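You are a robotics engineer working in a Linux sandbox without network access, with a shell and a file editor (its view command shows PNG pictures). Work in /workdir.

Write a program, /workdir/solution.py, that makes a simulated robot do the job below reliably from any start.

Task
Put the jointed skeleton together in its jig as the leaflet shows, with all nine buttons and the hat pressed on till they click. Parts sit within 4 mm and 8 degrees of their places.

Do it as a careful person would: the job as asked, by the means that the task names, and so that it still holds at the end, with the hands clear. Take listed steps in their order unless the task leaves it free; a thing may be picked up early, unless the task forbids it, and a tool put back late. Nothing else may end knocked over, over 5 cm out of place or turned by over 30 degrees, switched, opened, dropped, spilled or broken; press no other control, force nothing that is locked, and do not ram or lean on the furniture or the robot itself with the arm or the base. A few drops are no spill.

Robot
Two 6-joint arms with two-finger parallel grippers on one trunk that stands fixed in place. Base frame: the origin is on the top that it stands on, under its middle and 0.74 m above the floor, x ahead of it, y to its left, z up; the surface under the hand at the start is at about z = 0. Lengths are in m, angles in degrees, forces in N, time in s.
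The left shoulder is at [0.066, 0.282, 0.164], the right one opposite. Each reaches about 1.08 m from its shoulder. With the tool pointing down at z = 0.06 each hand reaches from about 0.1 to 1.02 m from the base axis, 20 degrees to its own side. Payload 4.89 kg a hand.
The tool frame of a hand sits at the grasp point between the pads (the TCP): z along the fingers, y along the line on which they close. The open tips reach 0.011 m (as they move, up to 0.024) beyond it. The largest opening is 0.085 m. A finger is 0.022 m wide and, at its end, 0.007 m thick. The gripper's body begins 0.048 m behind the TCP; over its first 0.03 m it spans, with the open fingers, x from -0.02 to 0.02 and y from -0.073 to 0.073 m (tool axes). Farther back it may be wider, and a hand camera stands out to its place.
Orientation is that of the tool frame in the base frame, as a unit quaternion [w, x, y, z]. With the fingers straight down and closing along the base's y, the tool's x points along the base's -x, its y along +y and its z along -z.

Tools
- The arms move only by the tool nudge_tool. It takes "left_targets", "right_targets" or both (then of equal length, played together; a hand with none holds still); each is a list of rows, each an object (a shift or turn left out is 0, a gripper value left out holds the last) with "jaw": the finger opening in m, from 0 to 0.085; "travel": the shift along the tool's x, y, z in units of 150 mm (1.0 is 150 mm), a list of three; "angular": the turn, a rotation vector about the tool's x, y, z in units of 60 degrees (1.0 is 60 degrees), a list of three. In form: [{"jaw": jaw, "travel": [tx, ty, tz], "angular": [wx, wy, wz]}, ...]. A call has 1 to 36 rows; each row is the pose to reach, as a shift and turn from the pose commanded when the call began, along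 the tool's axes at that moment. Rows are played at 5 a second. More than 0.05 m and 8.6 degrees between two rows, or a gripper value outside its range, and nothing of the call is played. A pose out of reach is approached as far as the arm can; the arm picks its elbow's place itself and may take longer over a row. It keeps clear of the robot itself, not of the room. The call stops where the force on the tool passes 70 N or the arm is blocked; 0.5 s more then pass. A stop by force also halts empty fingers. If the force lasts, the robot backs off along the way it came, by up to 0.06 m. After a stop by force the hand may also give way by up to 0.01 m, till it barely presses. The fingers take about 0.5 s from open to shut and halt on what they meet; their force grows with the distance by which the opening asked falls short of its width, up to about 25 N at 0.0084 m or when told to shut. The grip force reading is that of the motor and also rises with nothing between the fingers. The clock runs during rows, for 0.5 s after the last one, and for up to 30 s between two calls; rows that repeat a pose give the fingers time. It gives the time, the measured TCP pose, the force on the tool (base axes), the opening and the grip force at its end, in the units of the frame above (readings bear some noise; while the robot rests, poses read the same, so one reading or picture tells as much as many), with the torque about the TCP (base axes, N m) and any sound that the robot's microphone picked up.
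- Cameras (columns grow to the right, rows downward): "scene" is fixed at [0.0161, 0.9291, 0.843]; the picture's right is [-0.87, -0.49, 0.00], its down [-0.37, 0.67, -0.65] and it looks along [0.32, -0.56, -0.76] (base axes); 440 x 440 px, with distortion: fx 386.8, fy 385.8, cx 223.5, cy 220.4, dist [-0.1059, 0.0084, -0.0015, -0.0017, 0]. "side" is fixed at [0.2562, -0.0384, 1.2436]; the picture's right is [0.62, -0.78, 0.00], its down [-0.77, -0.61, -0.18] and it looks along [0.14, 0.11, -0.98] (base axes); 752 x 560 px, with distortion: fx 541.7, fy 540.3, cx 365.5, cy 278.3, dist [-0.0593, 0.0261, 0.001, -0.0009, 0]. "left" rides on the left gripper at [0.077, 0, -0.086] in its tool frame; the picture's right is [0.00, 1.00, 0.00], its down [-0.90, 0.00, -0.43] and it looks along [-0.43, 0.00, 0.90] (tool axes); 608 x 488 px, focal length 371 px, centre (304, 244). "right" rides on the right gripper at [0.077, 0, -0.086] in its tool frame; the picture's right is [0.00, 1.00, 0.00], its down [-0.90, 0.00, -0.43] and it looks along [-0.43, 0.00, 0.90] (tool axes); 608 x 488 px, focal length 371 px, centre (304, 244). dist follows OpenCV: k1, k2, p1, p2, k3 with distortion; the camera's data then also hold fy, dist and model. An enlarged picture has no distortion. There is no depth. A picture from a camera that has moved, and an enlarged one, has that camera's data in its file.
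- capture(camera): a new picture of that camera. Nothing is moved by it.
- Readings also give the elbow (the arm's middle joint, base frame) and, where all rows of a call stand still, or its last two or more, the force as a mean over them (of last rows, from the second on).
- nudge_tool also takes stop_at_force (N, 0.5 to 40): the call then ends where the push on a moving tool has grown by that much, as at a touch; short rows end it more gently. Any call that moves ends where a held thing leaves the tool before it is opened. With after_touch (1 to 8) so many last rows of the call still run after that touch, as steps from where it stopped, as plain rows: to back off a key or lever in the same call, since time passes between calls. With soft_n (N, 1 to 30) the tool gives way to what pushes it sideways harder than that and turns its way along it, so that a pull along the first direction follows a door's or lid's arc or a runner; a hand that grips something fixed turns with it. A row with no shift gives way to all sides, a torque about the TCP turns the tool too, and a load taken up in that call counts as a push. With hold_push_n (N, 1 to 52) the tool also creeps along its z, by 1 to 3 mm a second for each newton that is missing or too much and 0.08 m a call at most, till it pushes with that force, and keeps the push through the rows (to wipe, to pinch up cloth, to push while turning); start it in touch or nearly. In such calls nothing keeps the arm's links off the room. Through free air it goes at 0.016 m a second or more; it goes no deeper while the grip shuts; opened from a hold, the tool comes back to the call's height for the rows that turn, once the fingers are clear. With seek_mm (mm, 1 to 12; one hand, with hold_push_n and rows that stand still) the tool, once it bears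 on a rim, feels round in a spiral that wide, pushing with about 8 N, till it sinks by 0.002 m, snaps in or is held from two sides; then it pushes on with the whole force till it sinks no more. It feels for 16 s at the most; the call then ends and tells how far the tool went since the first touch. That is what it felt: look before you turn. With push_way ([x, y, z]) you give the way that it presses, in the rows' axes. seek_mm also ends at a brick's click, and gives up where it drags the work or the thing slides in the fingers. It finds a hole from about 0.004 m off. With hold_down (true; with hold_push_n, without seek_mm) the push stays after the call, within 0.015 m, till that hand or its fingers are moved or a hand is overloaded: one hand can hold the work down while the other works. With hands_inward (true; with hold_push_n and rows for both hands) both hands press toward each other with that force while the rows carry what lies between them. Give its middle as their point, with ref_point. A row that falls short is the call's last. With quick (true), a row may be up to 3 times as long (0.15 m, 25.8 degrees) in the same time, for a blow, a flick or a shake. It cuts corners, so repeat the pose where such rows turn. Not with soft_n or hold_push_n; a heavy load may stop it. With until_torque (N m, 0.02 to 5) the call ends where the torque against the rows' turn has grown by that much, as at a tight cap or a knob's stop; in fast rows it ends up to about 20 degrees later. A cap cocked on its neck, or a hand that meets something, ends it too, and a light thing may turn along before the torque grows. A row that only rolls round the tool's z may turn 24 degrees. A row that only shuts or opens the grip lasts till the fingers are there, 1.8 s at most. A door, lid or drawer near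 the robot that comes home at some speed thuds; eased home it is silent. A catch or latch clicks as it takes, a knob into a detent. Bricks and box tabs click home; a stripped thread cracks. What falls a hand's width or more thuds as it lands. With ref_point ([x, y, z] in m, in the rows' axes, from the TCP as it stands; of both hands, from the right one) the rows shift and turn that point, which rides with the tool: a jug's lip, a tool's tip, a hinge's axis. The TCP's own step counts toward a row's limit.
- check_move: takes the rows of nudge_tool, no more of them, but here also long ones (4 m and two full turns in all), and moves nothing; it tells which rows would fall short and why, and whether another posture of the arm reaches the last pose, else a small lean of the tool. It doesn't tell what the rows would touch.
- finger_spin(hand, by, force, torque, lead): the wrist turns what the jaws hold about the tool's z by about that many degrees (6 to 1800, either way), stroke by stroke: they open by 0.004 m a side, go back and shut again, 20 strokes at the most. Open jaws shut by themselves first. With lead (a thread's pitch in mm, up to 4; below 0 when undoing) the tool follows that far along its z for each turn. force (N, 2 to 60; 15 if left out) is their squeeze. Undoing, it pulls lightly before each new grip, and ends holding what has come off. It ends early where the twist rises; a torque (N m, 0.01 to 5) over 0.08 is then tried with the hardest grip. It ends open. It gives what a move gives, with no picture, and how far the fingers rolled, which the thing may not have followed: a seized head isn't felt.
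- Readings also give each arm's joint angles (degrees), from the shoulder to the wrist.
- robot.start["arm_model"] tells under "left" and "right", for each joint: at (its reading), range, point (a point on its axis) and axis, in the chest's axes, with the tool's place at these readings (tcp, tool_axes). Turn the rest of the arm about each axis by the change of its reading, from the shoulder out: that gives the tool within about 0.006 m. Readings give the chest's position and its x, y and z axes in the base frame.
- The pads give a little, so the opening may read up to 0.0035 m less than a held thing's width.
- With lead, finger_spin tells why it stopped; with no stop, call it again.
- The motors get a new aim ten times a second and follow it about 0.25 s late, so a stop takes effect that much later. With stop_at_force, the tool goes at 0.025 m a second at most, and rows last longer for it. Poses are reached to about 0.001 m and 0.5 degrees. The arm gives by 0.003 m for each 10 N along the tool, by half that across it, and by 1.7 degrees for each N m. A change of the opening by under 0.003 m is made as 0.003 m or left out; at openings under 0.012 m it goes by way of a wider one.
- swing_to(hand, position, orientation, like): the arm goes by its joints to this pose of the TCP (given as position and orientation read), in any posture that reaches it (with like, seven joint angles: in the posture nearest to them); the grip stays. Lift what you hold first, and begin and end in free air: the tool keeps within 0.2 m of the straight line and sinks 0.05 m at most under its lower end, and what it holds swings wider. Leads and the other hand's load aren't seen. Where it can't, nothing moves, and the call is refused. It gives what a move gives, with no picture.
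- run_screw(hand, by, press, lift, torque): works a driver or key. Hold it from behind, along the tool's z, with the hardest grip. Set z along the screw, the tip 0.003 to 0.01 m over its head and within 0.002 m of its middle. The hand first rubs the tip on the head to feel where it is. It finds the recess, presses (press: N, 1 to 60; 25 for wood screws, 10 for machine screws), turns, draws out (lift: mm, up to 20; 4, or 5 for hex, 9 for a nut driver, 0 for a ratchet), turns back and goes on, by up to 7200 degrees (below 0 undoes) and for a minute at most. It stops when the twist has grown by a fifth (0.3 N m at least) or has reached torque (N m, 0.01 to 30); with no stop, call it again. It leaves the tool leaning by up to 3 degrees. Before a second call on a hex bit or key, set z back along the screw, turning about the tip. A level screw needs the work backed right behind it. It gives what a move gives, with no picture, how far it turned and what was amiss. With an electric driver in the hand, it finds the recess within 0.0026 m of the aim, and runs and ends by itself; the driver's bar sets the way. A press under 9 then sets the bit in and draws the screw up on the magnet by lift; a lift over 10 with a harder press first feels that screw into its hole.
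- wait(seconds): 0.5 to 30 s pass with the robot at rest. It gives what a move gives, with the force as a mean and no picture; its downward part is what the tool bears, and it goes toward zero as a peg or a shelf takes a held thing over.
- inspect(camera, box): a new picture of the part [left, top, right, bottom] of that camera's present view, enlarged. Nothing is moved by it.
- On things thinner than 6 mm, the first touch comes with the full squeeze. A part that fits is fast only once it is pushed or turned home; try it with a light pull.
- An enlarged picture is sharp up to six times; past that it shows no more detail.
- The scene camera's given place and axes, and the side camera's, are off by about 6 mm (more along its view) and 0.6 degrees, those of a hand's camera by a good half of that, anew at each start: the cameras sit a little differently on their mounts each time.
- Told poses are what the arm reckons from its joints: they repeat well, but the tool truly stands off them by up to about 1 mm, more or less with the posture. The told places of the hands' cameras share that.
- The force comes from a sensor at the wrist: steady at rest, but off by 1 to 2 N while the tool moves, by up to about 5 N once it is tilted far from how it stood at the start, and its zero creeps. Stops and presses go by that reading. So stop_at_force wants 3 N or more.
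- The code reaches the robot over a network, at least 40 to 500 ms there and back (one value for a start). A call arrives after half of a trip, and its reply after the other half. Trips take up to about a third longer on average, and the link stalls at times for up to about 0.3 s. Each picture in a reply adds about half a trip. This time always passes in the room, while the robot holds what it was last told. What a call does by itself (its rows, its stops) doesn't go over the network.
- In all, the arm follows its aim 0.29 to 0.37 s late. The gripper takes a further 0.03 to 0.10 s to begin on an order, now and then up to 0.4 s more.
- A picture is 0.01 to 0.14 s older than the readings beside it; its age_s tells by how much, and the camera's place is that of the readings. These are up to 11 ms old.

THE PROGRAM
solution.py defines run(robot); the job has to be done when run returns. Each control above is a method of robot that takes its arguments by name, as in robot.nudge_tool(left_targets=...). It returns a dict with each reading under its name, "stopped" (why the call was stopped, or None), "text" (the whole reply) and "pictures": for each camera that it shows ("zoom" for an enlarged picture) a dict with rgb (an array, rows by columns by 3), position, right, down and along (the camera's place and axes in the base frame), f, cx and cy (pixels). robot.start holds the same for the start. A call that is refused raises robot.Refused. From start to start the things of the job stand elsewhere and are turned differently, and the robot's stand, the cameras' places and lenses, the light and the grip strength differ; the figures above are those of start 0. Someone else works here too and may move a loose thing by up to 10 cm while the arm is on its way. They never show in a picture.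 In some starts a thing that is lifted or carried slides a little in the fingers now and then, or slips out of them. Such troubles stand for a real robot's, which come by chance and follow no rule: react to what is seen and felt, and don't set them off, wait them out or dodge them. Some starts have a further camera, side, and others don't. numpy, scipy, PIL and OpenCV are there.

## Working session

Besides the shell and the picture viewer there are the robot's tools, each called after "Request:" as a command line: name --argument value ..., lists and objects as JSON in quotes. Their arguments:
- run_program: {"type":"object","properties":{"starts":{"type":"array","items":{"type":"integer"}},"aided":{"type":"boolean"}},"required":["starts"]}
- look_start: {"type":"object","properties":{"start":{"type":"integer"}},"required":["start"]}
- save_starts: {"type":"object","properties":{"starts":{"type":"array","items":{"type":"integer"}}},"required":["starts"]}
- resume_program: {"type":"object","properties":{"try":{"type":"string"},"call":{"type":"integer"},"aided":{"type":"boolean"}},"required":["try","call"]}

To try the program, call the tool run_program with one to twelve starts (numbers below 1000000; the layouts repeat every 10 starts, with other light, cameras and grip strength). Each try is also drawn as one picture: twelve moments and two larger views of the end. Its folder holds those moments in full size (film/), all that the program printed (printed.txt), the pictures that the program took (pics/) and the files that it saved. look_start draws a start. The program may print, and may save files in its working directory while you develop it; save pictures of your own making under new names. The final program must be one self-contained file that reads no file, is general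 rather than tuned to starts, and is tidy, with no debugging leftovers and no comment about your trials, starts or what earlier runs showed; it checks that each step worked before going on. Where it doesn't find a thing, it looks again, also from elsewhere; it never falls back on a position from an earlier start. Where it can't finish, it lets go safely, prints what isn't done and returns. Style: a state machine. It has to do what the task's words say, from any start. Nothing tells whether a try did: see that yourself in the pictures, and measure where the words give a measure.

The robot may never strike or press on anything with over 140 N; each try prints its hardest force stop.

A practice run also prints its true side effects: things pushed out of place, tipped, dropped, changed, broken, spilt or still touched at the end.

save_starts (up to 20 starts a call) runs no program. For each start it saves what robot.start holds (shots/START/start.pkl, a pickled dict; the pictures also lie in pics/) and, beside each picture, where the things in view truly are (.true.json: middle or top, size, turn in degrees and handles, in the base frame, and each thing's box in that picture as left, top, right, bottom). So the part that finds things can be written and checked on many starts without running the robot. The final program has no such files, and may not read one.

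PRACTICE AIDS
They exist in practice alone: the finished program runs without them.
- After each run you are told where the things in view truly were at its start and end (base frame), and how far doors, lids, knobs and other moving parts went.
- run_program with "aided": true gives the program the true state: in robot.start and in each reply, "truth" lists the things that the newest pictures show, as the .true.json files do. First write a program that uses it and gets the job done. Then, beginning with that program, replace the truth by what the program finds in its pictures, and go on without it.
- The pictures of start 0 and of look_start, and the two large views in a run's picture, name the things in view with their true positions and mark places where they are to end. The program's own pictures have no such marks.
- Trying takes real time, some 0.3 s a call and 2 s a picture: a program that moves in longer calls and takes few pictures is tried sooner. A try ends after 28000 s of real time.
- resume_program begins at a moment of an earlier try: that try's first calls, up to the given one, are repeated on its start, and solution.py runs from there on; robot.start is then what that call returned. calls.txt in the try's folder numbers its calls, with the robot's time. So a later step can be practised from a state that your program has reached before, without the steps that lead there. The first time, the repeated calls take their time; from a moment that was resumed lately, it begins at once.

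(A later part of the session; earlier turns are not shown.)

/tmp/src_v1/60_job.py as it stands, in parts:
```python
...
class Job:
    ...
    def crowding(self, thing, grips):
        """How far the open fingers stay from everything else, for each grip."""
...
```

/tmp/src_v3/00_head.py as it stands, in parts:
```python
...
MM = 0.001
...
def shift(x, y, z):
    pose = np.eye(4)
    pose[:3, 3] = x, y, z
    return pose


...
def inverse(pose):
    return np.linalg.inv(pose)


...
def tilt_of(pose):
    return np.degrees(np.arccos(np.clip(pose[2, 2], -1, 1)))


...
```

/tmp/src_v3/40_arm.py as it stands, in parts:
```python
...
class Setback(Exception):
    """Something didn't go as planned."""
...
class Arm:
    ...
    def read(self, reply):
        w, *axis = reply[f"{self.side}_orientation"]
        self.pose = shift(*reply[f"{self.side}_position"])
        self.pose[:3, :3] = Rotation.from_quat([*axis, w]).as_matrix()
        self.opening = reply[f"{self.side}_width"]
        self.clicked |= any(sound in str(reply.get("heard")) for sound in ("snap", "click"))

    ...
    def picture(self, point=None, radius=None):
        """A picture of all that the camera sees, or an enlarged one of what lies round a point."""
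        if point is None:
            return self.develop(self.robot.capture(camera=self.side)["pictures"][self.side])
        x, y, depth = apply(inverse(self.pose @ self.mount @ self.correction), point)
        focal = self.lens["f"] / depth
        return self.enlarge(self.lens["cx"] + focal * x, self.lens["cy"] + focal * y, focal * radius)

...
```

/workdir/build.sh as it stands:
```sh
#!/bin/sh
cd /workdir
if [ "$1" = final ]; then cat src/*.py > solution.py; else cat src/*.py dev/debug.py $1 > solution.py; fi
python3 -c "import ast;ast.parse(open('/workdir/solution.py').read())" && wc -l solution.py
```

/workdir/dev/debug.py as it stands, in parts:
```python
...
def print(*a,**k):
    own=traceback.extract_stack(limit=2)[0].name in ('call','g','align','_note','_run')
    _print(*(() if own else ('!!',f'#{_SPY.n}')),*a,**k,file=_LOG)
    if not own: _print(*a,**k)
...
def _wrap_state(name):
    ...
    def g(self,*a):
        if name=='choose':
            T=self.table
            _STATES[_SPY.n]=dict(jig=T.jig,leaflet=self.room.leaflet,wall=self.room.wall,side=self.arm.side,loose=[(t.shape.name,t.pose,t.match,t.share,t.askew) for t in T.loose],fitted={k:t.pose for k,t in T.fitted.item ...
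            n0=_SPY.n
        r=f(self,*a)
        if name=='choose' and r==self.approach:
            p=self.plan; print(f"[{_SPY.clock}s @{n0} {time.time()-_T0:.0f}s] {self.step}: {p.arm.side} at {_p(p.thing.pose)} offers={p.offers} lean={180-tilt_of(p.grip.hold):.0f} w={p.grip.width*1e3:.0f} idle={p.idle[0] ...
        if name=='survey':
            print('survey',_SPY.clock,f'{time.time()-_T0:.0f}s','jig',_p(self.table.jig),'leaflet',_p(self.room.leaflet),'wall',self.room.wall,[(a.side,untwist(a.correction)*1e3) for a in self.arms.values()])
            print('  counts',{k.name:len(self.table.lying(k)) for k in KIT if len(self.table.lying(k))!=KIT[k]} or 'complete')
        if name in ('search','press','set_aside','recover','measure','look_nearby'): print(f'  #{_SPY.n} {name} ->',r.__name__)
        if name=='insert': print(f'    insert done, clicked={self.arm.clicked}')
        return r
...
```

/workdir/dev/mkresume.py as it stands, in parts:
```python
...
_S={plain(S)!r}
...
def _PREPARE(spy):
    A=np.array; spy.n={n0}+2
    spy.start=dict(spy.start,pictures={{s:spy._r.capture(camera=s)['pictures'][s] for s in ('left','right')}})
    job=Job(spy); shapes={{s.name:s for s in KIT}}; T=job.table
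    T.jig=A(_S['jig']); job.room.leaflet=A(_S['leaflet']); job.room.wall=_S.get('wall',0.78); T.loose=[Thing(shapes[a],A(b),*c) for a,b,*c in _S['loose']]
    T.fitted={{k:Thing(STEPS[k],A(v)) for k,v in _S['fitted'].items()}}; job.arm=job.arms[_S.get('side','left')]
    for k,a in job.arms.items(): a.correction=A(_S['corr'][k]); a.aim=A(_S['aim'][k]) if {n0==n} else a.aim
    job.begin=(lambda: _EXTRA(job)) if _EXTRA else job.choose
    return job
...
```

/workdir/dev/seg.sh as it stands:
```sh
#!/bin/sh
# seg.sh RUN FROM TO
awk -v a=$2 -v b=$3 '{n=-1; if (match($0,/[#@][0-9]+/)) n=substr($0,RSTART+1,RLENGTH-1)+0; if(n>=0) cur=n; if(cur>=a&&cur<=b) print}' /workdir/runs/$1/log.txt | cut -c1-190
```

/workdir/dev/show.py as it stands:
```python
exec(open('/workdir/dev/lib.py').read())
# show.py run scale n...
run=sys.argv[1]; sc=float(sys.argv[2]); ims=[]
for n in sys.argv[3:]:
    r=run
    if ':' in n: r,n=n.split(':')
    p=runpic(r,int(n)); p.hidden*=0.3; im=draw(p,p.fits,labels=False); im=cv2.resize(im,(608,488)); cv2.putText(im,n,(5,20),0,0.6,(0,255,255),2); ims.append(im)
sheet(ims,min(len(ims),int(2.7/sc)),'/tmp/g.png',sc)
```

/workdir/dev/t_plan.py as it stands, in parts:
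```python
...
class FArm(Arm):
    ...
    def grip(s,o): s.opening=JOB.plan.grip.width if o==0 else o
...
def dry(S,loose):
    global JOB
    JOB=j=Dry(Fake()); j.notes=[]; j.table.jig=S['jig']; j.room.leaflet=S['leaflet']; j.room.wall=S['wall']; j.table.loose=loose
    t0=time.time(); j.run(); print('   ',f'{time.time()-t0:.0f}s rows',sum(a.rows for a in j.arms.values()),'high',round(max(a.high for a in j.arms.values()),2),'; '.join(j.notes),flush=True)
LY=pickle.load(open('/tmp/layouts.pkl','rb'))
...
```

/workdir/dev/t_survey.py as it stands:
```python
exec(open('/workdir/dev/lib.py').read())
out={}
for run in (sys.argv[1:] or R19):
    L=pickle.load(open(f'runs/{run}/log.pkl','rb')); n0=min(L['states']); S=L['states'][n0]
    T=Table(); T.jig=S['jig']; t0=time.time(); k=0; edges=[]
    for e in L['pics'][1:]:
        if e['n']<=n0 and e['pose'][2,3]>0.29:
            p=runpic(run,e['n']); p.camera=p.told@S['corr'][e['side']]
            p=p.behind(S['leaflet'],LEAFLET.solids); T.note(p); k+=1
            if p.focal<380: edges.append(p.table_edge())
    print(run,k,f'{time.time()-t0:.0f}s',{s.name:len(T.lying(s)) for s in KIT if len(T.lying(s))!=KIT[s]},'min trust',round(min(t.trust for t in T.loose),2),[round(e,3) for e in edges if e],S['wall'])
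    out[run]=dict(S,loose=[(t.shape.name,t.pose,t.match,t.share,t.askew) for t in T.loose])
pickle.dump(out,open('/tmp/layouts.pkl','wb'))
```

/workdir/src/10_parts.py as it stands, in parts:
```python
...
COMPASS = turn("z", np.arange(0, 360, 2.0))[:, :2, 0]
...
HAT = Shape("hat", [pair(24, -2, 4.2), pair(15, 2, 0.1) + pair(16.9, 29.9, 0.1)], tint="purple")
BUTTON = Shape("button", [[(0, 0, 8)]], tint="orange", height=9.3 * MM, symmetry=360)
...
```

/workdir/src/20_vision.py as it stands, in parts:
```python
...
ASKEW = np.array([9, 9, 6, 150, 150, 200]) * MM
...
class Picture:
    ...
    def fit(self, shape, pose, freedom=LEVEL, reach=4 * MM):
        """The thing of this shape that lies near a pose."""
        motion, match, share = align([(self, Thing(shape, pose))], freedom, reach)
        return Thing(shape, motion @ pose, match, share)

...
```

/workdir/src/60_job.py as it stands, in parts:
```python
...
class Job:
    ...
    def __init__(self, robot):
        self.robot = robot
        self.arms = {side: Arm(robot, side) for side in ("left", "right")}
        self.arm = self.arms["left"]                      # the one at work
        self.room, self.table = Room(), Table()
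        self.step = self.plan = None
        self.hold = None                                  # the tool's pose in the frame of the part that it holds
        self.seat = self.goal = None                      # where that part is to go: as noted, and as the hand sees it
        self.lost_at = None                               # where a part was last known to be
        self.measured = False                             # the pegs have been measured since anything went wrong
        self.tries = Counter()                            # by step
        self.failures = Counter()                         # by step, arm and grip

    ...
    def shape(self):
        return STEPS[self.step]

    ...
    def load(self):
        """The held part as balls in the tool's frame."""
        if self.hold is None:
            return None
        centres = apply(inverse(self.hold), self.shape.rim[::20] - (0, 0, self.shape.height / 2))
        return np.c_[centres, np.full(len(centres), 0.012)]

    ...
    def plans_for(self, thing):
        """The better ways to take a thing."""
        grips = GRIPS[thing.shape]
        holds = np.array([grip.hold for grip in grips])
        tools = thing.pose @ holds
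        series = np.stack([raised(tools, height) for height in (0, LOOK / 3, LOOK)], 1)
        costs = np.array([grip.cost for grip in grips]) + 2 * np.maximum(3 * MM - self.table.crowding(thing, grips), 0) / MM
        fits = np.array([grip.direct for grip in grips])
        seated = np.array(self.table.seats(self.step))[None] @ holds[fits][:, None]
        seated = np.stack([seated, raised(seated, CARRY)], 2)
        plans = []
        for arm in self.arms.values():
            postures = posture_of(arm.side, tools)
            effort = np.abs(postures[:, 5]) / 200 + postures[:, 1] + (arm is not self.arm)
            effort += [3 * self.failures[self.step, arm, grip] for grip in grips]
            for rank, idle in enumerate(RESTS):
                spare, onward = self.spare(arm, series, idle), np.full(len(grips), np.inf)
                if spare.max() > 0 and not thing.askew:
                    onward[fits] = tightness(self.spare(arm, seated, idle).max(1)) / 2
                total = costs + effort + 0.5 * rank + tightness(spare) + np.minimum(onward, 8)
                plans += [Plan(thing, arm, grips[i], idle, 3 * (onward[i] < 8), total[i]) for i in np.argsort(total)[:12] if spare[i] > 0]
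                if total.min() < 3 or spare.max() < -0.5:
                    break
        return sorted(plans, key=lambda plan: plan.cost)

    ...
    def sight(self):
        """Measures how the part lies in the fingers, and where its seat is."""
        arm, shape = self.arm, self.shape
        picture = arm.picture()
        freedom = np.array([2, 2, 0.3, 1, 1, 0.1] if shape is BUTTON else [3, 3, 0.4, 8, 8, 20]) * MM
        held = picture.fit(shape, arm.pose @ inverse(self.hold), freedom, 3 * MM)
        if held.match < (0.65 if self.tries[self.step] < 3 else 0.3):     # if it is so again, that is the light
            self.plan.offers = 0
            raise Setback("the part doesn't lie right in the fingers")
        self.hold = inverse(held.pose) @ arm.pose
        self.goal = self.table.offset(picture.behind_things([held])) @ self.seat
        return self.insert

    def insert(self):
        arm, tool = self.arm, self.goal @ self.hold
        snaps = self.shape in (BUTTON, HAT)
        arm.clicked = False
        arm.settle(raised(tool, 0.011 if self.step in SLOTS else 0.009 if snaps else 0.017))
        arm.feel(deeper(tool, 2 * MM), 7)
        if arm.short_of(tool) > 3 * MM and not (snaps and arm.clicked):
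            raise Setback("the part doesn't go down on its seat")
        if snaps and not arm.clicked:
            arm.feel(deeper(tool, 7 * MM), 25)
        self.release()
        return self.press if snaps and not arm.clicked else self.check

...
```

```bash
cd /workdir && python3 - <<'EOF'
p='src/60_job.py'; s=open(p).read()
s=s.replace('''        held = picture.fit(shape, arm.pose @ inverse(self.hold), freedom, 3 * MM)
        if held.match < (0.65 if self.tries[self.step] < 3 else 0.3):     # if it is so again, that is the light
''','''        held = picture.fit(shape, arm.pose @ inverse(self.hold), freedom, 3 * MM)
        slid = picture.fit(shape, arm.pose @ inverse(self.hold), ASKEW, 5 * MM)
        if shape.tint == "pale" and slid.match > max(held.match + 0.1, 0.8):
            held = slid
        least = 0.65 if self.tries[self.step] < 3 else 0.3                # an outline that stays faint is due to the light
        if held.match < least or tilt_of(held.pose) > (2 if self.tries[self.step] < 8 else 6):
''')
s=s.replace('''        arm, tool = self.arm, self.goal @ self.hold
        snaps = self.shape in (BUTTON, HAT)
''','''        """Lowers the part onto its seat. After several misses, it tries a little to this side and to that."""
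        arm, snaps = self.arm, self.shape in (BUTTON, HAT)
        misses = self.misses[self.step]
        tool = shift(*MM * (misses > 1) * COMPASS[68 * misses % len(COMPASS)], 0) @ self.goal @ self.hold
''')
s=s.replace('''            raise Setback("the part doesn't go down on its seat")
''','''            self.misses[self.step] += 1
            raise Setback("the part doesn't go down on its seat")
''')
s=s.replace('''        self.tries = Counter()                            # by step
''','''        self.tries, self.misses = Counter(), Counter()    # by step
''')
s=s.replace('''        costs = np.array([grip.cost for grip in grips]) + 2 * np.maximum(3 * MM - self.table.crowding(thing, grips), 0) / MM
''','''        costs = np.interp(self.table.crowding(thing, grips) / MM, (-12, -1, 3), (80, 8, 0)) + [grip.cost for grip in grips]
''')
open(p,'w').write(s)
p='dev/debug.py'; s=open(p).read()
s=s.replace("wall=self.room.wall,","wall=self.room.wall,extent=T.extent,")
open(p,'w').write(s)
p='dev/mkresume.py'; s=open(p).read()
s=s.replace("    T.fitted=","    T.extent=A(_S['extent']) if 'extent' in _S else np.max([t.extent for t in (T.plate,*T.loose)],0)\n    T.fitted=")
open(p,'w').write(s)
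p='dev/t_plan.py'; s=open(p).read()
s=s.replace("j.table.loose=loose\n","j.table.loose=loose; j.table.extent=np.max([np.zeros(180)]+[t.extent for t in (j.table.plate,*loose)],0)\n").replace("seed%9]","seed%len(LY)]")
open(p,'w').write(s)
EOF
cp /tmp/layouts.pkl /tmp/layouts19.pkl
(OMP_NUM_THREADS=1 timeout 570 python3 dev/t_survey.py 021_start50 021_start52 021_start54 019_start9 > /tmp/s1.txt 2>&1 &) ; OMP_NUM_THREADS=1 timeout 560 python3 dev/t_plan.py known; sleep 5; cat /tmp/s1.txt
```

```text
019_start0 The skeleton is put together.
    19s rows 1222 high 0.08 right forearm@[0.14 0.62]l l15 c11*; right knee button@[ 0.09 -0.32]r l45 c26*; hat@[ 0.16 -0.33]l l0 c11
019_start22 The skeleton is put together.
    16s rows 1038 high 0.08 skull@[ 0.17 -0.1 ]r l0 c9*
019_start3 The skeleton is put together.
    22s rows 1187 high 0.08 left shin@[0.22 0.47]l l30 c12*; right hip button@[ 0.18 -0.36]l l0 c11; left knee button@[0.66 0.3 ]l l30 c14*; right knee button@[ 0.15 -0.36]r l45 c25*
019_start34 The skeleton is put together.
    14s rows 969 high 0.2 right forearm@[ 0.58 -0.16]l l0 c10; left shin@[0.24 0.56]l l15 c11*
019_start25 The skeleton is put together.
    20s rows 1172 high 0.08 rib cage@[0.24 0.46]l l30 c11*; right upper arm@[ 0.28 -0.44]r l15 c11*; right knee button@[ 0.65 -0.15]l l15 c11*
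019_start6 The skeleton is put together.
    16s rows 1041 high 0.2 right knee button@[ 0.13 -0.31]r l30 c12*
019_start27 The skeleton is put together.
    15s rows 1018 high 0.08 left knee button@[0.2  0.39]r l0 c10; right knee button@[0.68 0.37]l l30 c13*; hat@[ 0.17 -0.32]l l0 c11
019_start28 The skeleton is put together.
    15s rows 1030 high 0.08 left shin@[0.22 0.52]l l15 c10*; right knee button@[0.17 0.38]l l45 c20*
019_start9 The skeleton is put together.
    14s rows 944 high 0.08 left shin@[0.67 0.35]l l15 c11*
```

```bash
cd /workdir && python3 - <<'EOF'
p='src/60_job.py'; s=open(p).read()
s=s.replace('''        least = 0.65 if self.tries[self.step] < 3 else 0.3                # an outline that stays faint is due to the light
        if held.match < least or tilt_of(held.pose) > (2 if self.tries[self.step] < 8 else 6):
''','''        least_match, most_tilt = (0.65, 2) if self.tries[self.step] < 3 else (0.3, 6)     # a new grip may be no better
        if held.match < least_match or tilt_of(held.pose) > most_tilt:
''')
open(p,'w').write(s)
EOF
sleep 100; cat /tmp/s1.txt; ./build.sh
```

```text
1442 solution.py
```

```bash
sleep 120; cat /tmp/s1.txt; pgrep -af t_survey
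```

```text
5954 timeout 570 python3 dev/t_survey.py 021_start50 021_start52 021_start54 019_start9
```

Request:
run_program --starts '[50,51,52,63,64,65,66,67,68,69]'

```text
start 50: the program ran to its end; ended at 667 s after 291 calls; force stops 0; side effects: none; picture: runs/022_start50/film.png
truly, at the start (base frame, m): rib cage middle [0.269, 0.396, 0.011], turned -6.0 degrees; forearm bone middle [0.138, 0.618, 0.011], turned 120.0 degrees; shin bone middle [0.584, 0.629, 0.011], turned -100.0 degrees; forearm bone middle [0.328, -0.19, 0.011], turned 125.0 degrees; shin bone middle [0.445, -0.187, 0.011], turned -165.0 degrees; skull middle [0.105, -0.23, 0.007], turned -104.0 degrees; upper arm bone middle [0.34, 0.672, 0.004], turned 147.0 degrees; thigh bone middle [0.605, 0.53, 0.004], turned 122.0 degrees; upper arm bone middle [0.666, -0.343, 0.004], turned 1.0 degrees; thigh bone middle [0.639, -0.139, 0.004], turned -11.0 degrees; orange button middle [0.39, 0.371, 0.006], turned 164.0 degrees; orange button middle [0.427, 0.415, 0.006], turned 71.0 degrees; orange button middle [0.592, 0.46, 0.006], turned 11.0 degrees; orange button middle [0.449, 0.513, 0.006], turned -9.0 degrees; orange button middle [0.472, -0.414, 0.006], turned -11.0 degrees; orange button middle [0.272, -0.347, 0.006], turned -72.0 degrees
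truly, at the end (base frame, m): rib cage middle [0.345, 0.128, 0.02], turned 0.0 degrees; forearm bone middle [0.449, 0.093, 0.02], turned 14.0 degrees; shin bone middle [0.45, 0.498, 0.005], turned -16.0 degrees; forearm bone middle [0.245, 0.092, 0.02], turned -8.0 degrees; shin bone middle [0.445, -0.187, 0.011], turned -165.0 degrees; skull middle [0.105, -0.23, 0.007], turned -104.0 degrees; upper arm bone middle [0.34, 0.672, 0.004], turned 147.0 degrees; thigh bone middle [0.605, 0.53, 0.004], turned 122.0 degrees; upper arm bone middle [0.666, -0.343, 0.004], turned 1.0 degrees; thigh bone middle [0.639, -0.139, 0.004], turned -11.0 degrees; orange button middle [0.39, 0.371, 0.006], turned 164.0 degrees; orange button middle [0.427, 0.415, 0.006], turned 71.0 degrees; orange button middle [0.592, 0.46, 0.006], turned 11.0 degrees; orange button middle [0.449, 0.511, 0.006], turned -8.0 degrees; orange button middle [0.472, -0.414, 0.006], turned -11.0 degrees; orange button middle [0.272, -0.347, 0.006], turned -72.0 degrees
left shin: stopped in row 5 (left hand): the held thing left the tool; the commanded pose is now the measured one
left shin: no part for it is found within reach
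Not done: left shin, right shin, left upper arm, right upper arm, left thigh, right thigh, skull, neck button, left shoulder button, right shoulder button, left elbow button, right elbow button, left hip button, right hip button, left knee button, right knee button, hat.

start 51: the program ran to its end; ended at 1165 s after 768 calls; force stops 0; side effects: none; picture: runs/022_start51/film.png
truly, at the start (base frame, m): rib cage middle [0.194, 0.204, 0.011], turned 55.0 degrees; forearm bone middle [0.199, 0.431, 0.011], turned 47.0 degrees; shin bone middle [0.277, 0.343, 0.011], turned -81.0 degrees; forearm bone middle [0.307, -0.435, 0.011], turned 142.0 degrees; shin bone middle [0.62, -0.597, 0.011], turned -66.0 degrees; skull middle [0.498, -0.711, 0.007], turned -130.0 degrees; upper arm bone middle [0.403, 0.339, 0.004], turned 65.0 degrees; thigh bone middle [0.378, 0.214, 0.004], turned -137.0 degrees; upper arm bone middle [0.298, -0.715, 0.004], turned -65.0 degrees; thigh bone middle [0.57, -0.491, 0.004], turned -37.0 degrees; orange button middle [0.665, 0.193, 0.006], turned -120.0 degrees; orange button middle [0.459, 0.154, 0.006], turned 43.0 degrees; orange button middle [0.297, 0.422, 0.006], turned -138.0 degrees; orange button middle [0.451, 0.193, 0.006], turned -168.0 degrees; orange button middle [0.427, -0.465, 0.006], turned -142.0 degrees; orange button middle [0.146, -0.484, 0.006], turned 142.0 degrees
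truly, at the end (base frame, m): rib cage middle [0.295, -0.121, 0.02], turned 1.0 degrees; forearm bone middle [0.399, -0.157, 0.02], turned 14.0 degrees; shin bone middle [0.237, -0.297, 0.02], turned 5.0 degrees; forearm bone middle [0.195, -0.159, 0.02], turned -7.0 degrees; shin bone middle [0.353, -0.295, 0.02], turned -4.0 degrees; skull middle [0.294, -0.023, 0.024], turned -1.0 degrees; upper arm bone middle [0.365, -0.099, 0.021], turned 48.0 degrees; thigh bone middle [0.335, -0.221, 0.021], turned -164.0 degrees; upper arm bone middle [0.224, -0.101, 0.021], turned 133.0 degrees; thigh bone middle [0.256, -0.223, 0.021], turned -17.0 degrees; orange button middle [0.324, -0.182, 0.031], turned -179.0 degrees; orange button middle [0.199, -0.123, 0.031], turned 15.0 degrees; orange button middle [0.268, -0.183, 0.031], turned -167.0 degrees; orange button middle [0.39, -0.122, 0.031], turned 163.0 degrees; orange button middle [0.294, -0.056, 0.031], turned -81.0 degrees; orange button middle [0.346, -0.26, 0.031], turned -159.0 degrees
rib cage: stopped in row 5 (right hand): the held thing left the tool; the commanded pose is now the measured one
rib cage: the fingers met something on the way down
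rib cage: the part is no longer where it was
right forearm: the part doesn't lie right in the fingers
The skeleton is put together.

start 52: the program ran to its end; ended at 237 s after 103 calls; force stops 0; side effects: none; picture: runs/022_start52/film.png
truly, at the start (base frame, m): rib cage middle [0.238, 0.418, 0.011], turned 112.0 degrees; forearm bone middle [0.565, 0.362, 0.011], turned 147.0 degrees; shin bone middle [0.486, 0.533, 0.011], turned -122.0 degrees; forearm bone middle [0.599, -0.44, 0.011], turned -6.0 degrees; shin bone middle [0.248, -0.247, 0.011], turned 83.0 degrees; skull middle [0.168, -0.099, 0.007], turned 138.0 degrees; upper arm bone middle [0.233, 0.629, 0.004], turned -158.0 degrees; thigh bone middle [0.45, 0.403, 0.004], turned 143.0 degrees; upper arm bone middle [0.502, -0.045, 0.004], turned 173.0 degrees; thigh bone middle [0.59, -0.349, 0.004], turned 99.0 degrees; orange button middle [0.6, 0.452, 0.006], turned 163.0 degrees; orange button middle [0.355, 0.601, 0.006], turned -14.0 degrees; orange button middle [0.353, 0.538, 0.006], turned -155.0 degrees; orange button middle [0.367, 0.398, 0.006], turned 118.0 degrees; orange button middle [0.475, -0.293, 0.006], turned -151.0 degrees; orange button middle [0.238, -0.299, 0.006], turned 10.0 degrees
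truly, at the end (base frame, m): rib cage middle [0.345, 0.128, 0.02], turned 0.0 degrees; forearm bone middle [0.565, 0.362, 0.011], turned 147.0 degrees; shin bone middle [0.486, 0.533, 0.011], turned -122.0 degrees; forearm bone middle [0.599, -0.44, 0.011], turned -6.0 degrees; shin bone middle [0.248, -0.247, 0.011], turned 83.0 degrees; skull middle [0.168, -0.099, 0.007], turned 138.0 degrees; upper arm bone middle [0.233, 0.629, 0.004], turned -158.0 degrees; thigh bone middle [0.45, 0.403, 0.004], turned 143.0 degrees; upper arm bone middle [0.502, -0.045, 0.004], turned 173.0 degrees; thigh bone middle [0.59, -0.349, 0.004], turned 99.0 degrees; orange button middle [0.6, 0.452, 0.006], turned 163.0 degrees; orange button middle [0.355, 0.601, 0.006], turned -14.0 degrees; orange button middle [0.353, 0.538, 0.006], turned -155.0 degrees; orange button middle [0.367, 0.398, 0.006], turned 118.0 degrees; orange button middle [0.475, -0.293, 0.006], turned -151.0 degrees; orange button middle [0.238, -0.299, 0.006], turned 10.0 degrees
rib cage: the part doesn't lie right in the fingers
rib cage: there is no free spot on the table
Not done: rib cage, left forearm, right forearm, left shin, right shin, left upper arm, right upper arm, left thigh, right thigh, skull, neck button, left shoulder button, right shoulder button, left elbow button, right elbow button, left hip button, right hip button, left knee button, right knee button, hat.

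start 63: the program ran to its end; ended at 1125 s after 691 calls; force stops 0; side effects: none; picture: runs/022_start63/film.png
truly, at the start (base frame, m): rib cage middle [0.073, 0.272, 0.011], turned 73.0 degrees; forearm bone middle [0.392, 0.367, 0.011], turned 143.0 degrees; shin bone middle [0.216, 0.465, 0.011], turned -63.0 degrees; forearm bone middle [0.29, -0.264, 0.011], turned 1.0 degrees; shin bone middle [0.444, -0.493, 0.011], turned -138.0 degrees; skull middle [0.177, -0.249, 0.007], turned 158.0 degrees; upper arm bone middle [0.422, 0.566, 0.004], turned -81.0 degrees; thigh bone middle [0.615, 0.481, 0.004], turned 24.0 degrees; upper arm bone middle [0.464, -0.225, 0.004], turned -24.0 degrees; thigh bone middle [0.441, -0.384, 0.004], turned 108.0 degrees; orange button middle [0.487, 0.311, 0.006], turned -154.0 degrees; orange button middle [0.662, 0.301, 0.006], turned 15.0 degrees; orange button middle [0.474, 0.201, 0.006], turned -60.0 degrees; orange button middle [0.248, 0.385, 0.006], turned 131.0 degrees; orange button middle [0.439, 0.083, 0.006], turned 99.0 degrees; orange button middle [0.304, -0.188, 0.006], turned 149.0 degrees
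truly, at the end (base frame, m): rib cage middle [0.294, 0.078, 0.02], turned 0.0 degrees; forearm bone middle [0.194, 0.043, 0.02], turned -8.0 degrees; shin bone middle [0.236, -0.096, 0.02], turned 7.0 degrees; forearm bone middle [0.398, 0.042, 0.02], turned 15.0 degrees; shin bone middle [0.353, -0.097, 0.02], turned -6.0 degrees; upper arm bone middle [0.365, 0.1, 0.021], turned -132.0 degrees; thigh bone middle [0.254, -0.022, 0.021], turned -18.0 degrees; upper arm bone middle [0.224, 0.1, 0.021], turned -49.0 degrees; thigh bone middle [0.334, -0.022, 0.021], turned -164.0 degrees; orange button middle [0.294, 0.144, 0.031], turned 172.0 degrees; orange button middle [0.242, -0.061, 0.031], turned -44.0 degrees; orange button middle [0.248, 0.122, 0.031], turned -90.0 degrees; orange button middle [0.389, 0.077, 0.031], turned 101.0 degrees; orange button middle [0.323, 0.017, 0.031], turned 106.0 degrees; orange button middle [0.34, 0.122, 0.031], turned 179.0 degrees; orange button middle [0.267, 0.017, 0.031], turned -115.0 degrees
rib cage: stopped in row 15 (right hand): the held thing left the tool; the commanded pose is now the measured one
right forearm: the part doesn't lie right in the fingers
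The skeleton is put together.

start 64: the program ran to its end; ended at 964 s after 537 calls; force stops 0; side effects: none; picture: runs/022_start64/film.png
truly, at the start (base frame, m): rib cage middle [0.27, 0.407, 0.011], turned -108.0 degrees; forearm bone middle [0.39, 0.622, 0.011], turned 117.0 degrees; shin bone middle [0.243, 0.562, 0.011], turned -169.0 degrees; forearm bone middle [0.584, -0.156, 0.011], turned -64.0 degrees; shin bone middle [0.459, -0.314, 0.011], turned 162.0 degrees; skull middle [0.223, -0.248, 0.007], turned -120.0 degrees; upper arm bone middle [0.583, 0.436, 0.004], turned 152.0 degrees; thigh bone middle [0.453, 0.407, 0.004], turned -31.0 degrees; upper arm bone middle [0.158, -0.069, 0.004], turned -98.0 degrees; thigh bone middle [0.359, -0.181, 0.004], turned -66.0 degrees; orange button middle [0.514, 0.508, 0.006], turned -107.0 degrees; orange button middle [0.498, 0.171, 0.006], turned -143.0 degrees; orange button middle [0.421, 0.558, 0.006], turned 73.0 degrees; orange button middle [0.523, 0.351, 0.006], turned -175.0 degrees; orange button middle [0.519, -0.024, 0.006], turned 49.0 degrees; orange button middle [0.446, -0.163, 0.006], turned 49.0 degrees
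truly, at the end (base frame, m): rib cage middle [0.345, 0.129, 0.02], turned 0.0 degrees; forearm bone middle [0.244, 0.092, 0.02], turned -8.0 degrees; shin bone middle [0.287, -0.046, 0.02], turned 6.0 degrees; forearm bone middle [0.448, 0.093, 0.02], turned 14.0 degrees; shin bone middle [0.403, -0.046, 0.02], turned -6.0 degrees; skull middle [0.344, 0.228, 0.024], turned 0.0 degrees; upper arm bone middle [0.274, 0.15, 0.021], turned 132.0 degrees; thigh bone middle [0.305, 0.028, 0.021], turned -17.0 degrees; upper arm bone middle [0.415, 0.151, 0.021], turned -132.0 degrees; thigh bone middle [0.385, 0.028, 0.021], turned 16.0 degrees; orange button middle [0.298, 0.172, 0.031], turned -167.0 degrees; orange button middle [0.249, 0.128, 0.031], turned -175.0 degrees; orange button middle [0.344, 0.195, 0.031], turned 8.0 degrees; orange button middle [0.39, 0.173, 0.031], turned 149.0 degrees; orange button middle [0.439, 0.128, 0.031], turned 46.0 degrees; orange button middle [0.317, 0.067, 0.031], turned 49.0 degrees
right forearm: the fingers didn't close on the part
The skeleton is put together.

start 65: the program ran to its end; ended at 950 s after 592 calls; force stops 0; side effects: none; picture: runs/022_start65/film.png
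truly, at the start (base frame, m): rib cage middle [0.243, 0.457, 0.011], turned 150.0 degrees; forearm bone middle [0.622, 0.404, 0.011], turned 45.0 degrees; shin bone middle [0.639, 0.582, 0.011], turned -173.0 degrees; forearm bone middle [0.093, -0.269, 0.011], turned -49.0 degrees; shin bone middle [0.299, -0.36, 0.011], turned -75.0 degrees; skull middle [0.295, -0.238, 0.007], turned -37.0 degrees; upper arm bone middle [0.179, 0.643, 0.004], turned 148.0 degrees; thigh bone middle [0.481, 0.535, 0.004], turned 152.0 degrees; upper arm bone middle [0.282, -0.444, 0.004], turned -55.0 degrees; thigh bone middle [0.464, -0.217, 0.004], turned 172.0 degrees; orange button middle [0.397, 0.485, 0.006], turned -23.0 degrees; orange button middle [0.357, 0.524, 0.006], turned -82.0 degrees; orange button middle [0.449, 0.68, 0.006], turned 119.0 degrees; orange button middle [0.498, 0.363, 0.006], turned -57.0 degrees; orange button middle [0.532, -0.26, 0.006], turned -35.0 degrees; orange button middle [0.431, -0.342, 0.006], turned -168.0 degrees
truly, at the end (base frame, m): rib cage middle [0.346, 0.129, 0.02], turned 0.0 degrees; forearm bone middle [0.244, 0.093, 0.02], turned -9.0 degrees; shin bone middle [0.287, -0.046, 0.02], turned 6.0 degrees; forearm bone middle [0.449, 0.092, 0.02], turned 14.0 degrees; shin bone middle [0.404, -0.045, 0.02], turned -5.0 degrees; skull middle [0.346, 0.228, 0.024], turned 0.0 degrees; upper arm bone middle [0.275, 0.15, 0.021], turned -48.0 degrees; thigh bone middle [0.385, 0.028, 0.021], turned 17.0 degrees; upper arm bone middle [0.416, 0.15, 0.021], turned 47.0 degrees; thigh bone middle [0.306, 0.028, 0.021], turned 163.0 degrees; orange button middle [0.318, 0.068, 0.031], turned -83.0 degrees; orange button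 middle [0.44, 0.127, 0.031], turned -142.0 degrees; orange button middle [0.293, -0.011, 0.031], turned 29.0 degrees; orange button middle [0.374, 0.068, 0.031], turned -87.0 degrees; orange button middle [0.25, 0.128, 0.031], turned 24.0 degrees; orange button middle [0.346, 0.195, 0.031], turned -108.0 degrees
left thigh: the fingers didn't close on the part
The skeleton is put together.

start 66: the program ran to its end; ended at 973 s after 611 calls; force stops 0; side effects: none; picture: runs/022_start66/film.png
truly, at the start (base frame, m): rib cage middle [0.216, 0.405, 0.011], turned 99.0 degrees; forearm bone middle [0.248, 0.626, 0.011], turned 161.0 degrees; shin bone middle [0.482, 0.48, 0.011], turned -81.0 degrees; forearm bone middle [0.292, -0.192, 0.011], turned -11.0 degrees; shin bone middle [0.504, -0.402, 0.011], turned 24.0 degrees; skull middle [0.568, -0.193, 0.007], turned -63.0 degrees; upper arm bone middle [0.489, 0.572, 0.004], turned 10.0 degrees; thigh bone middle [0.449, 0.382, 0.004], turned 27.0 degrees; upper arm bone middle [0.546, -0.273, 0.004], turned 77.0 degrees; thigh bone middle [0.404, -0.211, 0.004], turned 174.0 degrees; orange button middle [0.381, 0.382, 0.006], turned 44.0 degrees; orange button middle [0.541, 0.415, 0.006], turned -92.0 degrees; orange button middle [0.665, 0.497, 0.006], turned -164.0 degrees; orange button middle [0.613, 0.457, 0.006], turned 98.0 degrees; orange button middle [0.502, -0.323, 0.006], turned -140.0 degrees; orange button middle [0.365, -0.483, 0.006], turned 162.0 degrees
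truly, at the end (base frame, m): rib cage middle [0.345, 0.128, 0.02], turned 1.0 degrees; forearm bone middle [0.448, 0.093, 0.02], turned 14.0 degrees; shin bone middle [0.287, -0.046, 0.02], turned 6.0 degrees; forearm bone middle [0.245, 0.091, 0.02], turned -7.0 degrees; shin bone middle [0.404, -0.046, 0.02], turned -5.0 degrees; skull middle [0.345, 0.226, 0.024], turned 0.0 degrees; upper arm bone middle [0.415, 0.15, 0.021], turned -132.0 degrees; thigh bone middle [0.306, 0.027, 0.021], turned -17.0 degrees; upper arm bone middle [0.274, 0.149, 0.021], turned 132.0 degrees; thigh bone middle [0.386, 0.028, 0.021], turned -163.0 degrees; orange button middle [0.345, 0.193, 0.031], turned 11.0 degrees; orange button middle [0.299, 0.171, 0.031], turned -124.0 degrees; orange button middle [0.439, 0.128, 0.031], turned 166.0 degrees; orange button middle [0.25, 0.127, 0.031], turned 38.0 degrees; orange button middle [0.374, 0.067, 0.031], turned -91.0 degrees; orange button middle [0.294, -0.011, 0.031], turned -106.0 degrees
rib cage: the part doesn't lie right in the fingers
right forearm: the part doesn't lie right in the fingers
right thigh: the fingers didn't close on the part
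right hip button: the part doesn't lie right in the fingers
The skeleton is put together.

start 67: the program ran to its end; ended at 945 s after 558 calls; force stops 0; side effects: none; picture: runs/022_start67/film.png
truly, at the start (base frame, m): rib cage middle [0.311, 0.555, 0.011], turned 42.0 degrees; forearm bone middle [0.434, 0.395, 0.011], turned -74.0 degrees; shin bone middle [0.62, 0.569, 0.011], turned -82.0 degrees; forearm bone middle [0.313, -0.232, 0.011], turned 1.0 degrees; shin bone middle [0.647, -0.24, 0.011], turned -162.0 degrees; skull middle [0.154, -0.053, 0.007], turned 100.0 degrees; upper arm bone middle [0.449, 0.502, 0.004], turned 160.0 degrees; thigh bone middle [0.527, 0.551, 0.004], turned -15.0 degrees; upper arm bone middle [0.334, -0.408, 0.004], turned 0.0 degrees; thigh bone middle [0.507, -0.318, 0.004], turned 142.0 degrees; orange button middle [0.51, 0.233, 0.006], turned -150.0 degrees; orange button middle [0.198, 0.389, 0.006], turned 3.0 degrees; orange button middle [0.683, 0.367, 0.006], turned 80.0 degrees; orange button middle [0.59, 0.484, 0.006], turned -131.0 degrees; orange button middle [0.521, -0.433, 0.006], turned 58.0 degrees; orange button middle [0.412, -0.292, 0.006], turned -170.0 degrees
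truly, at the end (base frame, m): rib cage middle [0.344, 0.129, 0.02], turned 0.0 degrees; forearm bone middle [0.244, 0.092, 0.02], turned -8.0 degrees; shin bone middle [0.287, -0.046, 0.02], turned 5.0 degrees; forearm bone middle [0.448, 0.093, 0.02], turned 14.0 degrees; shin bone middle [0.404, -0.045, 0.02], turned -6.0 degrees; skull middle [0.344, 0.228, 0.024], turned 0.0 degrees; upper arm bone middle [0.415, 0.15, 0.021], turned 47.0 degrees; thigh bone middle [0.305, 0.028, 0.021], turned -16.0 degrees; upper arm bone middle [0.274, 0.15, 0.021], turned 133.0 degrees; thigh bone middle [0.384, 0.028, 0.021], turned -163.0 degrees; orange button middle [0.344, 0.195, 0.031], turned -155.0 degrees; orange button middle [0.294, -0.011, 0.031], turned -28.0 degrees; orange button middle [0.397, -0.011, 0.031], turned 21.0 degrees; orange button middle [0.298, 0.173, 0.031], turned -162.0 degrees; orange button middle [0.372, 0.068, 0.031], turned 119.0 degrees; orange button middle [0.316, 0.068, 0.031], turned -139.0 degrees
left shoulder button: the part doesn't go down on its seat
The skeleton is put together.

start 68: the program ran to its end; ended at 873 s after 534 calls; force stops 0; side effects: none; picture: runs/022_start68/film.png
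truly, at the start (base frame, m): rib cage middle [0.362, 0.426, 0.011], turned -91.0 degrees; forearm bone middle [0.49, 0.635, 0.011], turned 93.0 degrees; shin bone middle [0.218, 0.523, 0.011], turned -50.0 degrees; forearm bone middle [0.118, -0.099, 0.011], turned -65.0 degrees; shin bone middle [0.276, -0.395, 0.011], turned 57.0 degrees; skull middle [0.447, -0.163, 0.007], turned -29.0 degrees; upper arm bone middle [0.645, 0.468, 0.004], turned 47.0 degrees; thigh bone middle [0.486, 0.342, 0.004], turned 13.0 degrees; upper arm bone middle [0.503, -0.297, 0.004], turned -67.0 degrees; thigh bone middle [0.612, -0.432, 0.004], turned -129.0 degrees; orange button middle [0.506, 0.196, 0.006], turned -67.0 degrees; orange button middle [0.517, 0.423, 0.006], turned 39.0 degrees; orange button middle [0.645, -0.319, 0.006], turned -82.0 degrees; orange button middle [0.516, 0.0, 0.006], turned -122.0 degrees; orange button middle [0.271, -0.142, 0.006], turned -45.0 degrees; orange button middle [0.479, -0.352, 0.006], turned -40.0 degrees
truly, at the end (base frame, m): rib cage middle [0.345, 0.128, 0.02], turned 0.0 degrees; forearm bone middle [0.245, 0.092, 0.02], turned -8.0 degrees; shin bone middle [0.287, -0.047, 0.02], turned 6.0 degrees; forearm bone middle [0.449, 0.092, 0.02], turned 15.0 degrees; shin bone middle [0.403, -0.047, 0.02], turned -6.0 degrees; skull middle [0.346, 0.226, 0.024], turned -1.0 degrees; upper arm bone middle [0.274, 0.15, 0.021], turned -48.0 degrees; thigh bone middle [0.305, 0.027, 0.021], turned -17.0 degrees; upper arm bone middle [0.416, 0.149, 0.021], turned 48.0 degrees; thigh bone middle [0.384, 0.027, 0.021], turned -163.0 degrees; orange button middle [0.316, 0.067, 0.031], turned -68.0 degrees; orange button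 middle [0.397, -0.012, 0.031], turned 29.0 degrees; orange button middle [0.372, 0.066, 0.031], turned -88.0 degrees; orange button middle [0.293, -0.012, 0.031], turned -22.0 degrees; orange button middle [0.25, 0.127, 0.031], turned -22.0 degrees; orange button middle [0.44, 0.127, 0.031], turned -122.0 degrees
The skeleton is put together.

start 69: the program ran to its end; ended at 1209 s after 693 calls; force stops 0; side effects: none; picture: runs/022_start69/film.png
truly, at the start (base frame, m): rib cage middle [0.272, 0.412, 0.011], turned -13.0 degrees; forearm bone middle [0.513, 0.17, 0.011], turned 17.0 degrees; shin bone middle [0.67, 0.352, 0.011], turned -157.0 degrees; forearm bone middle [0.599, -0.349, 0.011], turned -35.0 degrees; shin bone middle [0.654, -0.463, 0.011], turned -72.0 degrees; skull middle [0.392, -0.211, 0.007], turned -89.0 degrees; upper arm bone middle [0.581, 0.41, 0.004], turned 35.0 degrees; thigh bone middle [0.561, 0.327, 0.004], turned 87.0 degrees; upper arm bone middle [0.291, -0.284, 0.004], turned 162.0 degrees; thigh bone middle [0.39, -0.367, 0.004], turned 97.0 degrees; orange button middle [0.49, 0.423, 0.006], turned -22.0 degrees; orange button middle [0.427, 0.34, 0.006], turned -67.0 degrees; orange button middle [0.612, 0.487, 0.006], turned 78.0 degrees; orange button middle [0.467, 0.481, 0.006], turned -135.0 degrees; orange button middle [0.174, -0.242, 0.006], turned 5.0 degrees; orange button middle [0.454, -0.297, 0.006], turned 4.0 degrees
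truly, at the end (base frame, m): rib cage middle [0.345, 0.079, 0.02], turned -1.0 degrees; forearm bone middle [0.244, 0.043, 0.02], turned -8.0 degrees; shin bone middle [0.286, -0.095, 0.02], turned 4.0 degrees; forearm bone middle [0.449, 0.043, 0.02], turned 14.0 degrees; shin bone middle [0.403, -0.096, 0.02], turned -5.0 degrees; skull middle [0.346, 0.178, 0.024], turned -1.0 degrees; upper arm bone middle [0.416, 0.1, 0.021], turned 48.0 degrees; thigh bone middle [0.384, -0.022, 0.021], turned 17.0 degrees; upper arm bone middle [0.274, 0.101, 0.021], turned 132.0 degrees; thigh bone middle [0.305, -0.021, 0.021], turned 164.0 degrees; orange button middle [0.391, 0.122, 0.031], turned -53.0 degrees; orange button middle [0.345, 0.145, 0.031], turned -92.0 degrees; orange button middle [0.25, 0.078, 0.031], turned 22.0 degrees; orange button middle [0.299, 0.123, 0.031], turned 166.0 degrees; orange button middle [0.294, -0.06, 0.031], turned 31.0 degrees; orange button middle [0.316, 0.018, 0.031], turned 4.0 degrees
rib cage: the fingers didn't close on the part
left thigh: the part doesn't go down on its seat
left thigh: the part doesn't lie right in the fingers
left thigh: the part doesn't go down on its seat
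left thigh: the part doesn't go down on its seat
left thigh: the part doesn't go down on its seat
left thigh: the part doesn't go down on its seat
left thigh: the part doesn't go down on its seat
left thigh: the part doesn't go down on its seat
The skeleton is put together.
```

```bash
cd /workdir && cat /tmp/s1.txt; sh dev/seg.sh 022_start50 150 200 | tail -22; echo; sh dev/seg.sh 022_start52 70 110; echo; grep -n "left thigh" runs/022_start69/log.txt | cut -c1-120 | head -3
```

```text
021_start50 27 157s {} min trust 0.9 [np.float64(0.788), np.float64(0.786), np.float64(0.788), np.float64(0.788)] 0.7860000000000001
021_start52 22 136s {} min trust 0.94 [np.float64(0.788), np.float64(0.788), np.float64(0.786), np.float64(0.788)] 0.7860000000000001
021_start54 11 58s {} min trust 0.9 [np.float64(0.788), np.float64(0.788)] 0.7880000000000001
019_start9 14 59s {} min trust 0.9 [np.float64(0.788), np.float64(0.786)] 0.7880000000000001
    #150 l n=7 [7] -> p=[446.  104.8  36.1] F=[0.8, 1.0, 1.7] w=0.0135  STOP
       short 3.3 side [-0.71 -0.19]
    pic#153 check/assembly: d=[-1.04  0.53 -0.05] rot=[-0.02  0.04 -0.28] match=0.97 share=0.40
    pic#153 check/forearm: d=[ 1.15  0.02 -1.52] rot=[ 0.2   0.58 -0.03] match=0.97 share=0.80
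    pic#153 check/forearm: d=[ 0.46  0.04 -0.05] rot=[ 0.   -0.   -0.04] match=0.97 share=0.80
[300.2s @153 489s] left shin: left at (614.4,614.6,-0.1 y-99.6 t0.0) offers=3 lean=0 w=14 idle=60.0 cost=0.8
    pic#156 approach/left shin: d=[-0.35 -1.05  0.02] rot=[-0.    0.01 -0.22] match=0.98 share=0.94
    pic#156 approach/left shin: d=[-0.15 -1.04 -0.72] rot=[ 1.15  0.8  -0.3 ] match=0.99 share=0.94
    #159 l n=5 [6] -> p=[586.7 618.7  25.2] F=[0.6, 0.7, -0.3] w=0.0205  
       short -0.1 side [-0.38 -0.41]
    #163 l n=20 [] -> p=[469.  528.   72.8] F=[0.4, 0.7, 0.4] w=0.0  stopped in row 5 (left hand): the held thing left the tool; the commanded pose is now the measured one
!! #163 left shin: stopped in row 5 (left hand): the held thing left the tool; the commanded pose is now the measured one
  #166 recover -> look_nearby
  #183 look_nearby -> choose

[197.2s @76 428s] rib cage: right at (176.8,393.5,-0.0 y111.9 t0.0) offers=3 lean=0 w=16 idle=160.0 cost=4.6
    pic#82 approach/rib cage: d=[-0.44 -0.37  0.02] rot=[0.   0.01 0.43] match=0.99 share=0.78
    pic#82 approach/rib cage: d=[-0.44 -0.37 -0.06] rot=[0.03 0.1  0.44] match=0.99 share=0.78
    #87 r n=5 [6] -> p=[267.5 428.9  24.8] F=[0.0, -0.1, 0.7] w=0.0228  
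       short -0.5 side [-0.11  0.34]
    pic#92 sight/rib cage: d=[ 0.13 -0.1   2.82] rot=[-0.01 -2.25  0.14] match=0.63 share=0.52
    pic#92 sight/rib cage: d=[ 0.17 -0.06  3.34] rot=[ 0.1  -4.14  0.12] match=0.99 share=0.52
!! #92 rib cage: the part doesn't lie right in the fingers
  #94 recover -> set_aside
!! #94 rib cage: there is no free spot on the table
  #94 set_aside -> finish
    #95 r n=20 [4] -> p=[344.9  96.6  35.4] F=[0.8, -0.3, 2.6] w=0.016  
    #96 r n=5 [4] -> p=[344.9  96.4  34.4] F=[0.8, -0.7, 1.8] w=0.016  STOP
       short 9.1 side [ 0.74 -0.15]
!! #103 Not done: rib cage, left forearm, right forearm, left shin, right shin, left upper arm, right upper arm, left thigh, right thigh, skull, neck button, left shoulder button, right shou
END clock 236.9 calls 103 pics 27 462s

128:[564.9s @280 637s] left thigh: left at (389.1,-367.6,0.0 y97.3 t0.0) offers=3 lean=0 w=14 idle=60.0 cost=1.2
138:!! #295 left thigh: the part doesn't go down on its seat
142:!! #300 left thigh: the part doesn't lie right in the fingers
```

```bash
cd /workdir && python3 -c "
import pickle
for r in ('022_start50','022_start52'):
    L=pickle.load(open(f'runs/{r}/log.pkl','rb'));print([(p['n'],round(p['data']['f'])) for p in L['pics'] if p['n']>(150 if '50' in r else 70)])"
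```

```text
[(153, 371), (156, 557), (169, 371), (170, 953), (171, 953), (172, 953), (173, 953), (174, 953), (178, 371), (179, 953), (180, 953), (181, 953), (182, 953), (183, 953), (187, 371), (191, 371), (194, 371), (195, 952), (198, 371), (199, 953), (200, 953), (201, 953), (205, 371), (206, 953), (207, 953), (208, 953), (209, 953), (212, 371), (213, 952), (214, 953), (215, 952), (218, 371), (219, 953), (220, 953), (221, 953), (222, 953), (225, 371), (226, 953), (227, 952), (228, 952), (233, 371), (234, 952), (235, 952), (236, 952), (240, 371), (243, 371), (244, 952), (245, 952), (246, 952), (247, 953), (253, 371), (257, 371), (260, 371), (263, 371), (267, 371), (270, 371), (273, 371), (276, 371), (281, 371), (282, 953), (286, 371), (289, 371)]
[(72, 371), (76, 371), (82, 371), (92, 371)]
```

```bash
cd /workdir && python3 dev/show.py 022_start50 0.85 169 170 171 178 179 022_start52:92
```

```text
(no output)
```

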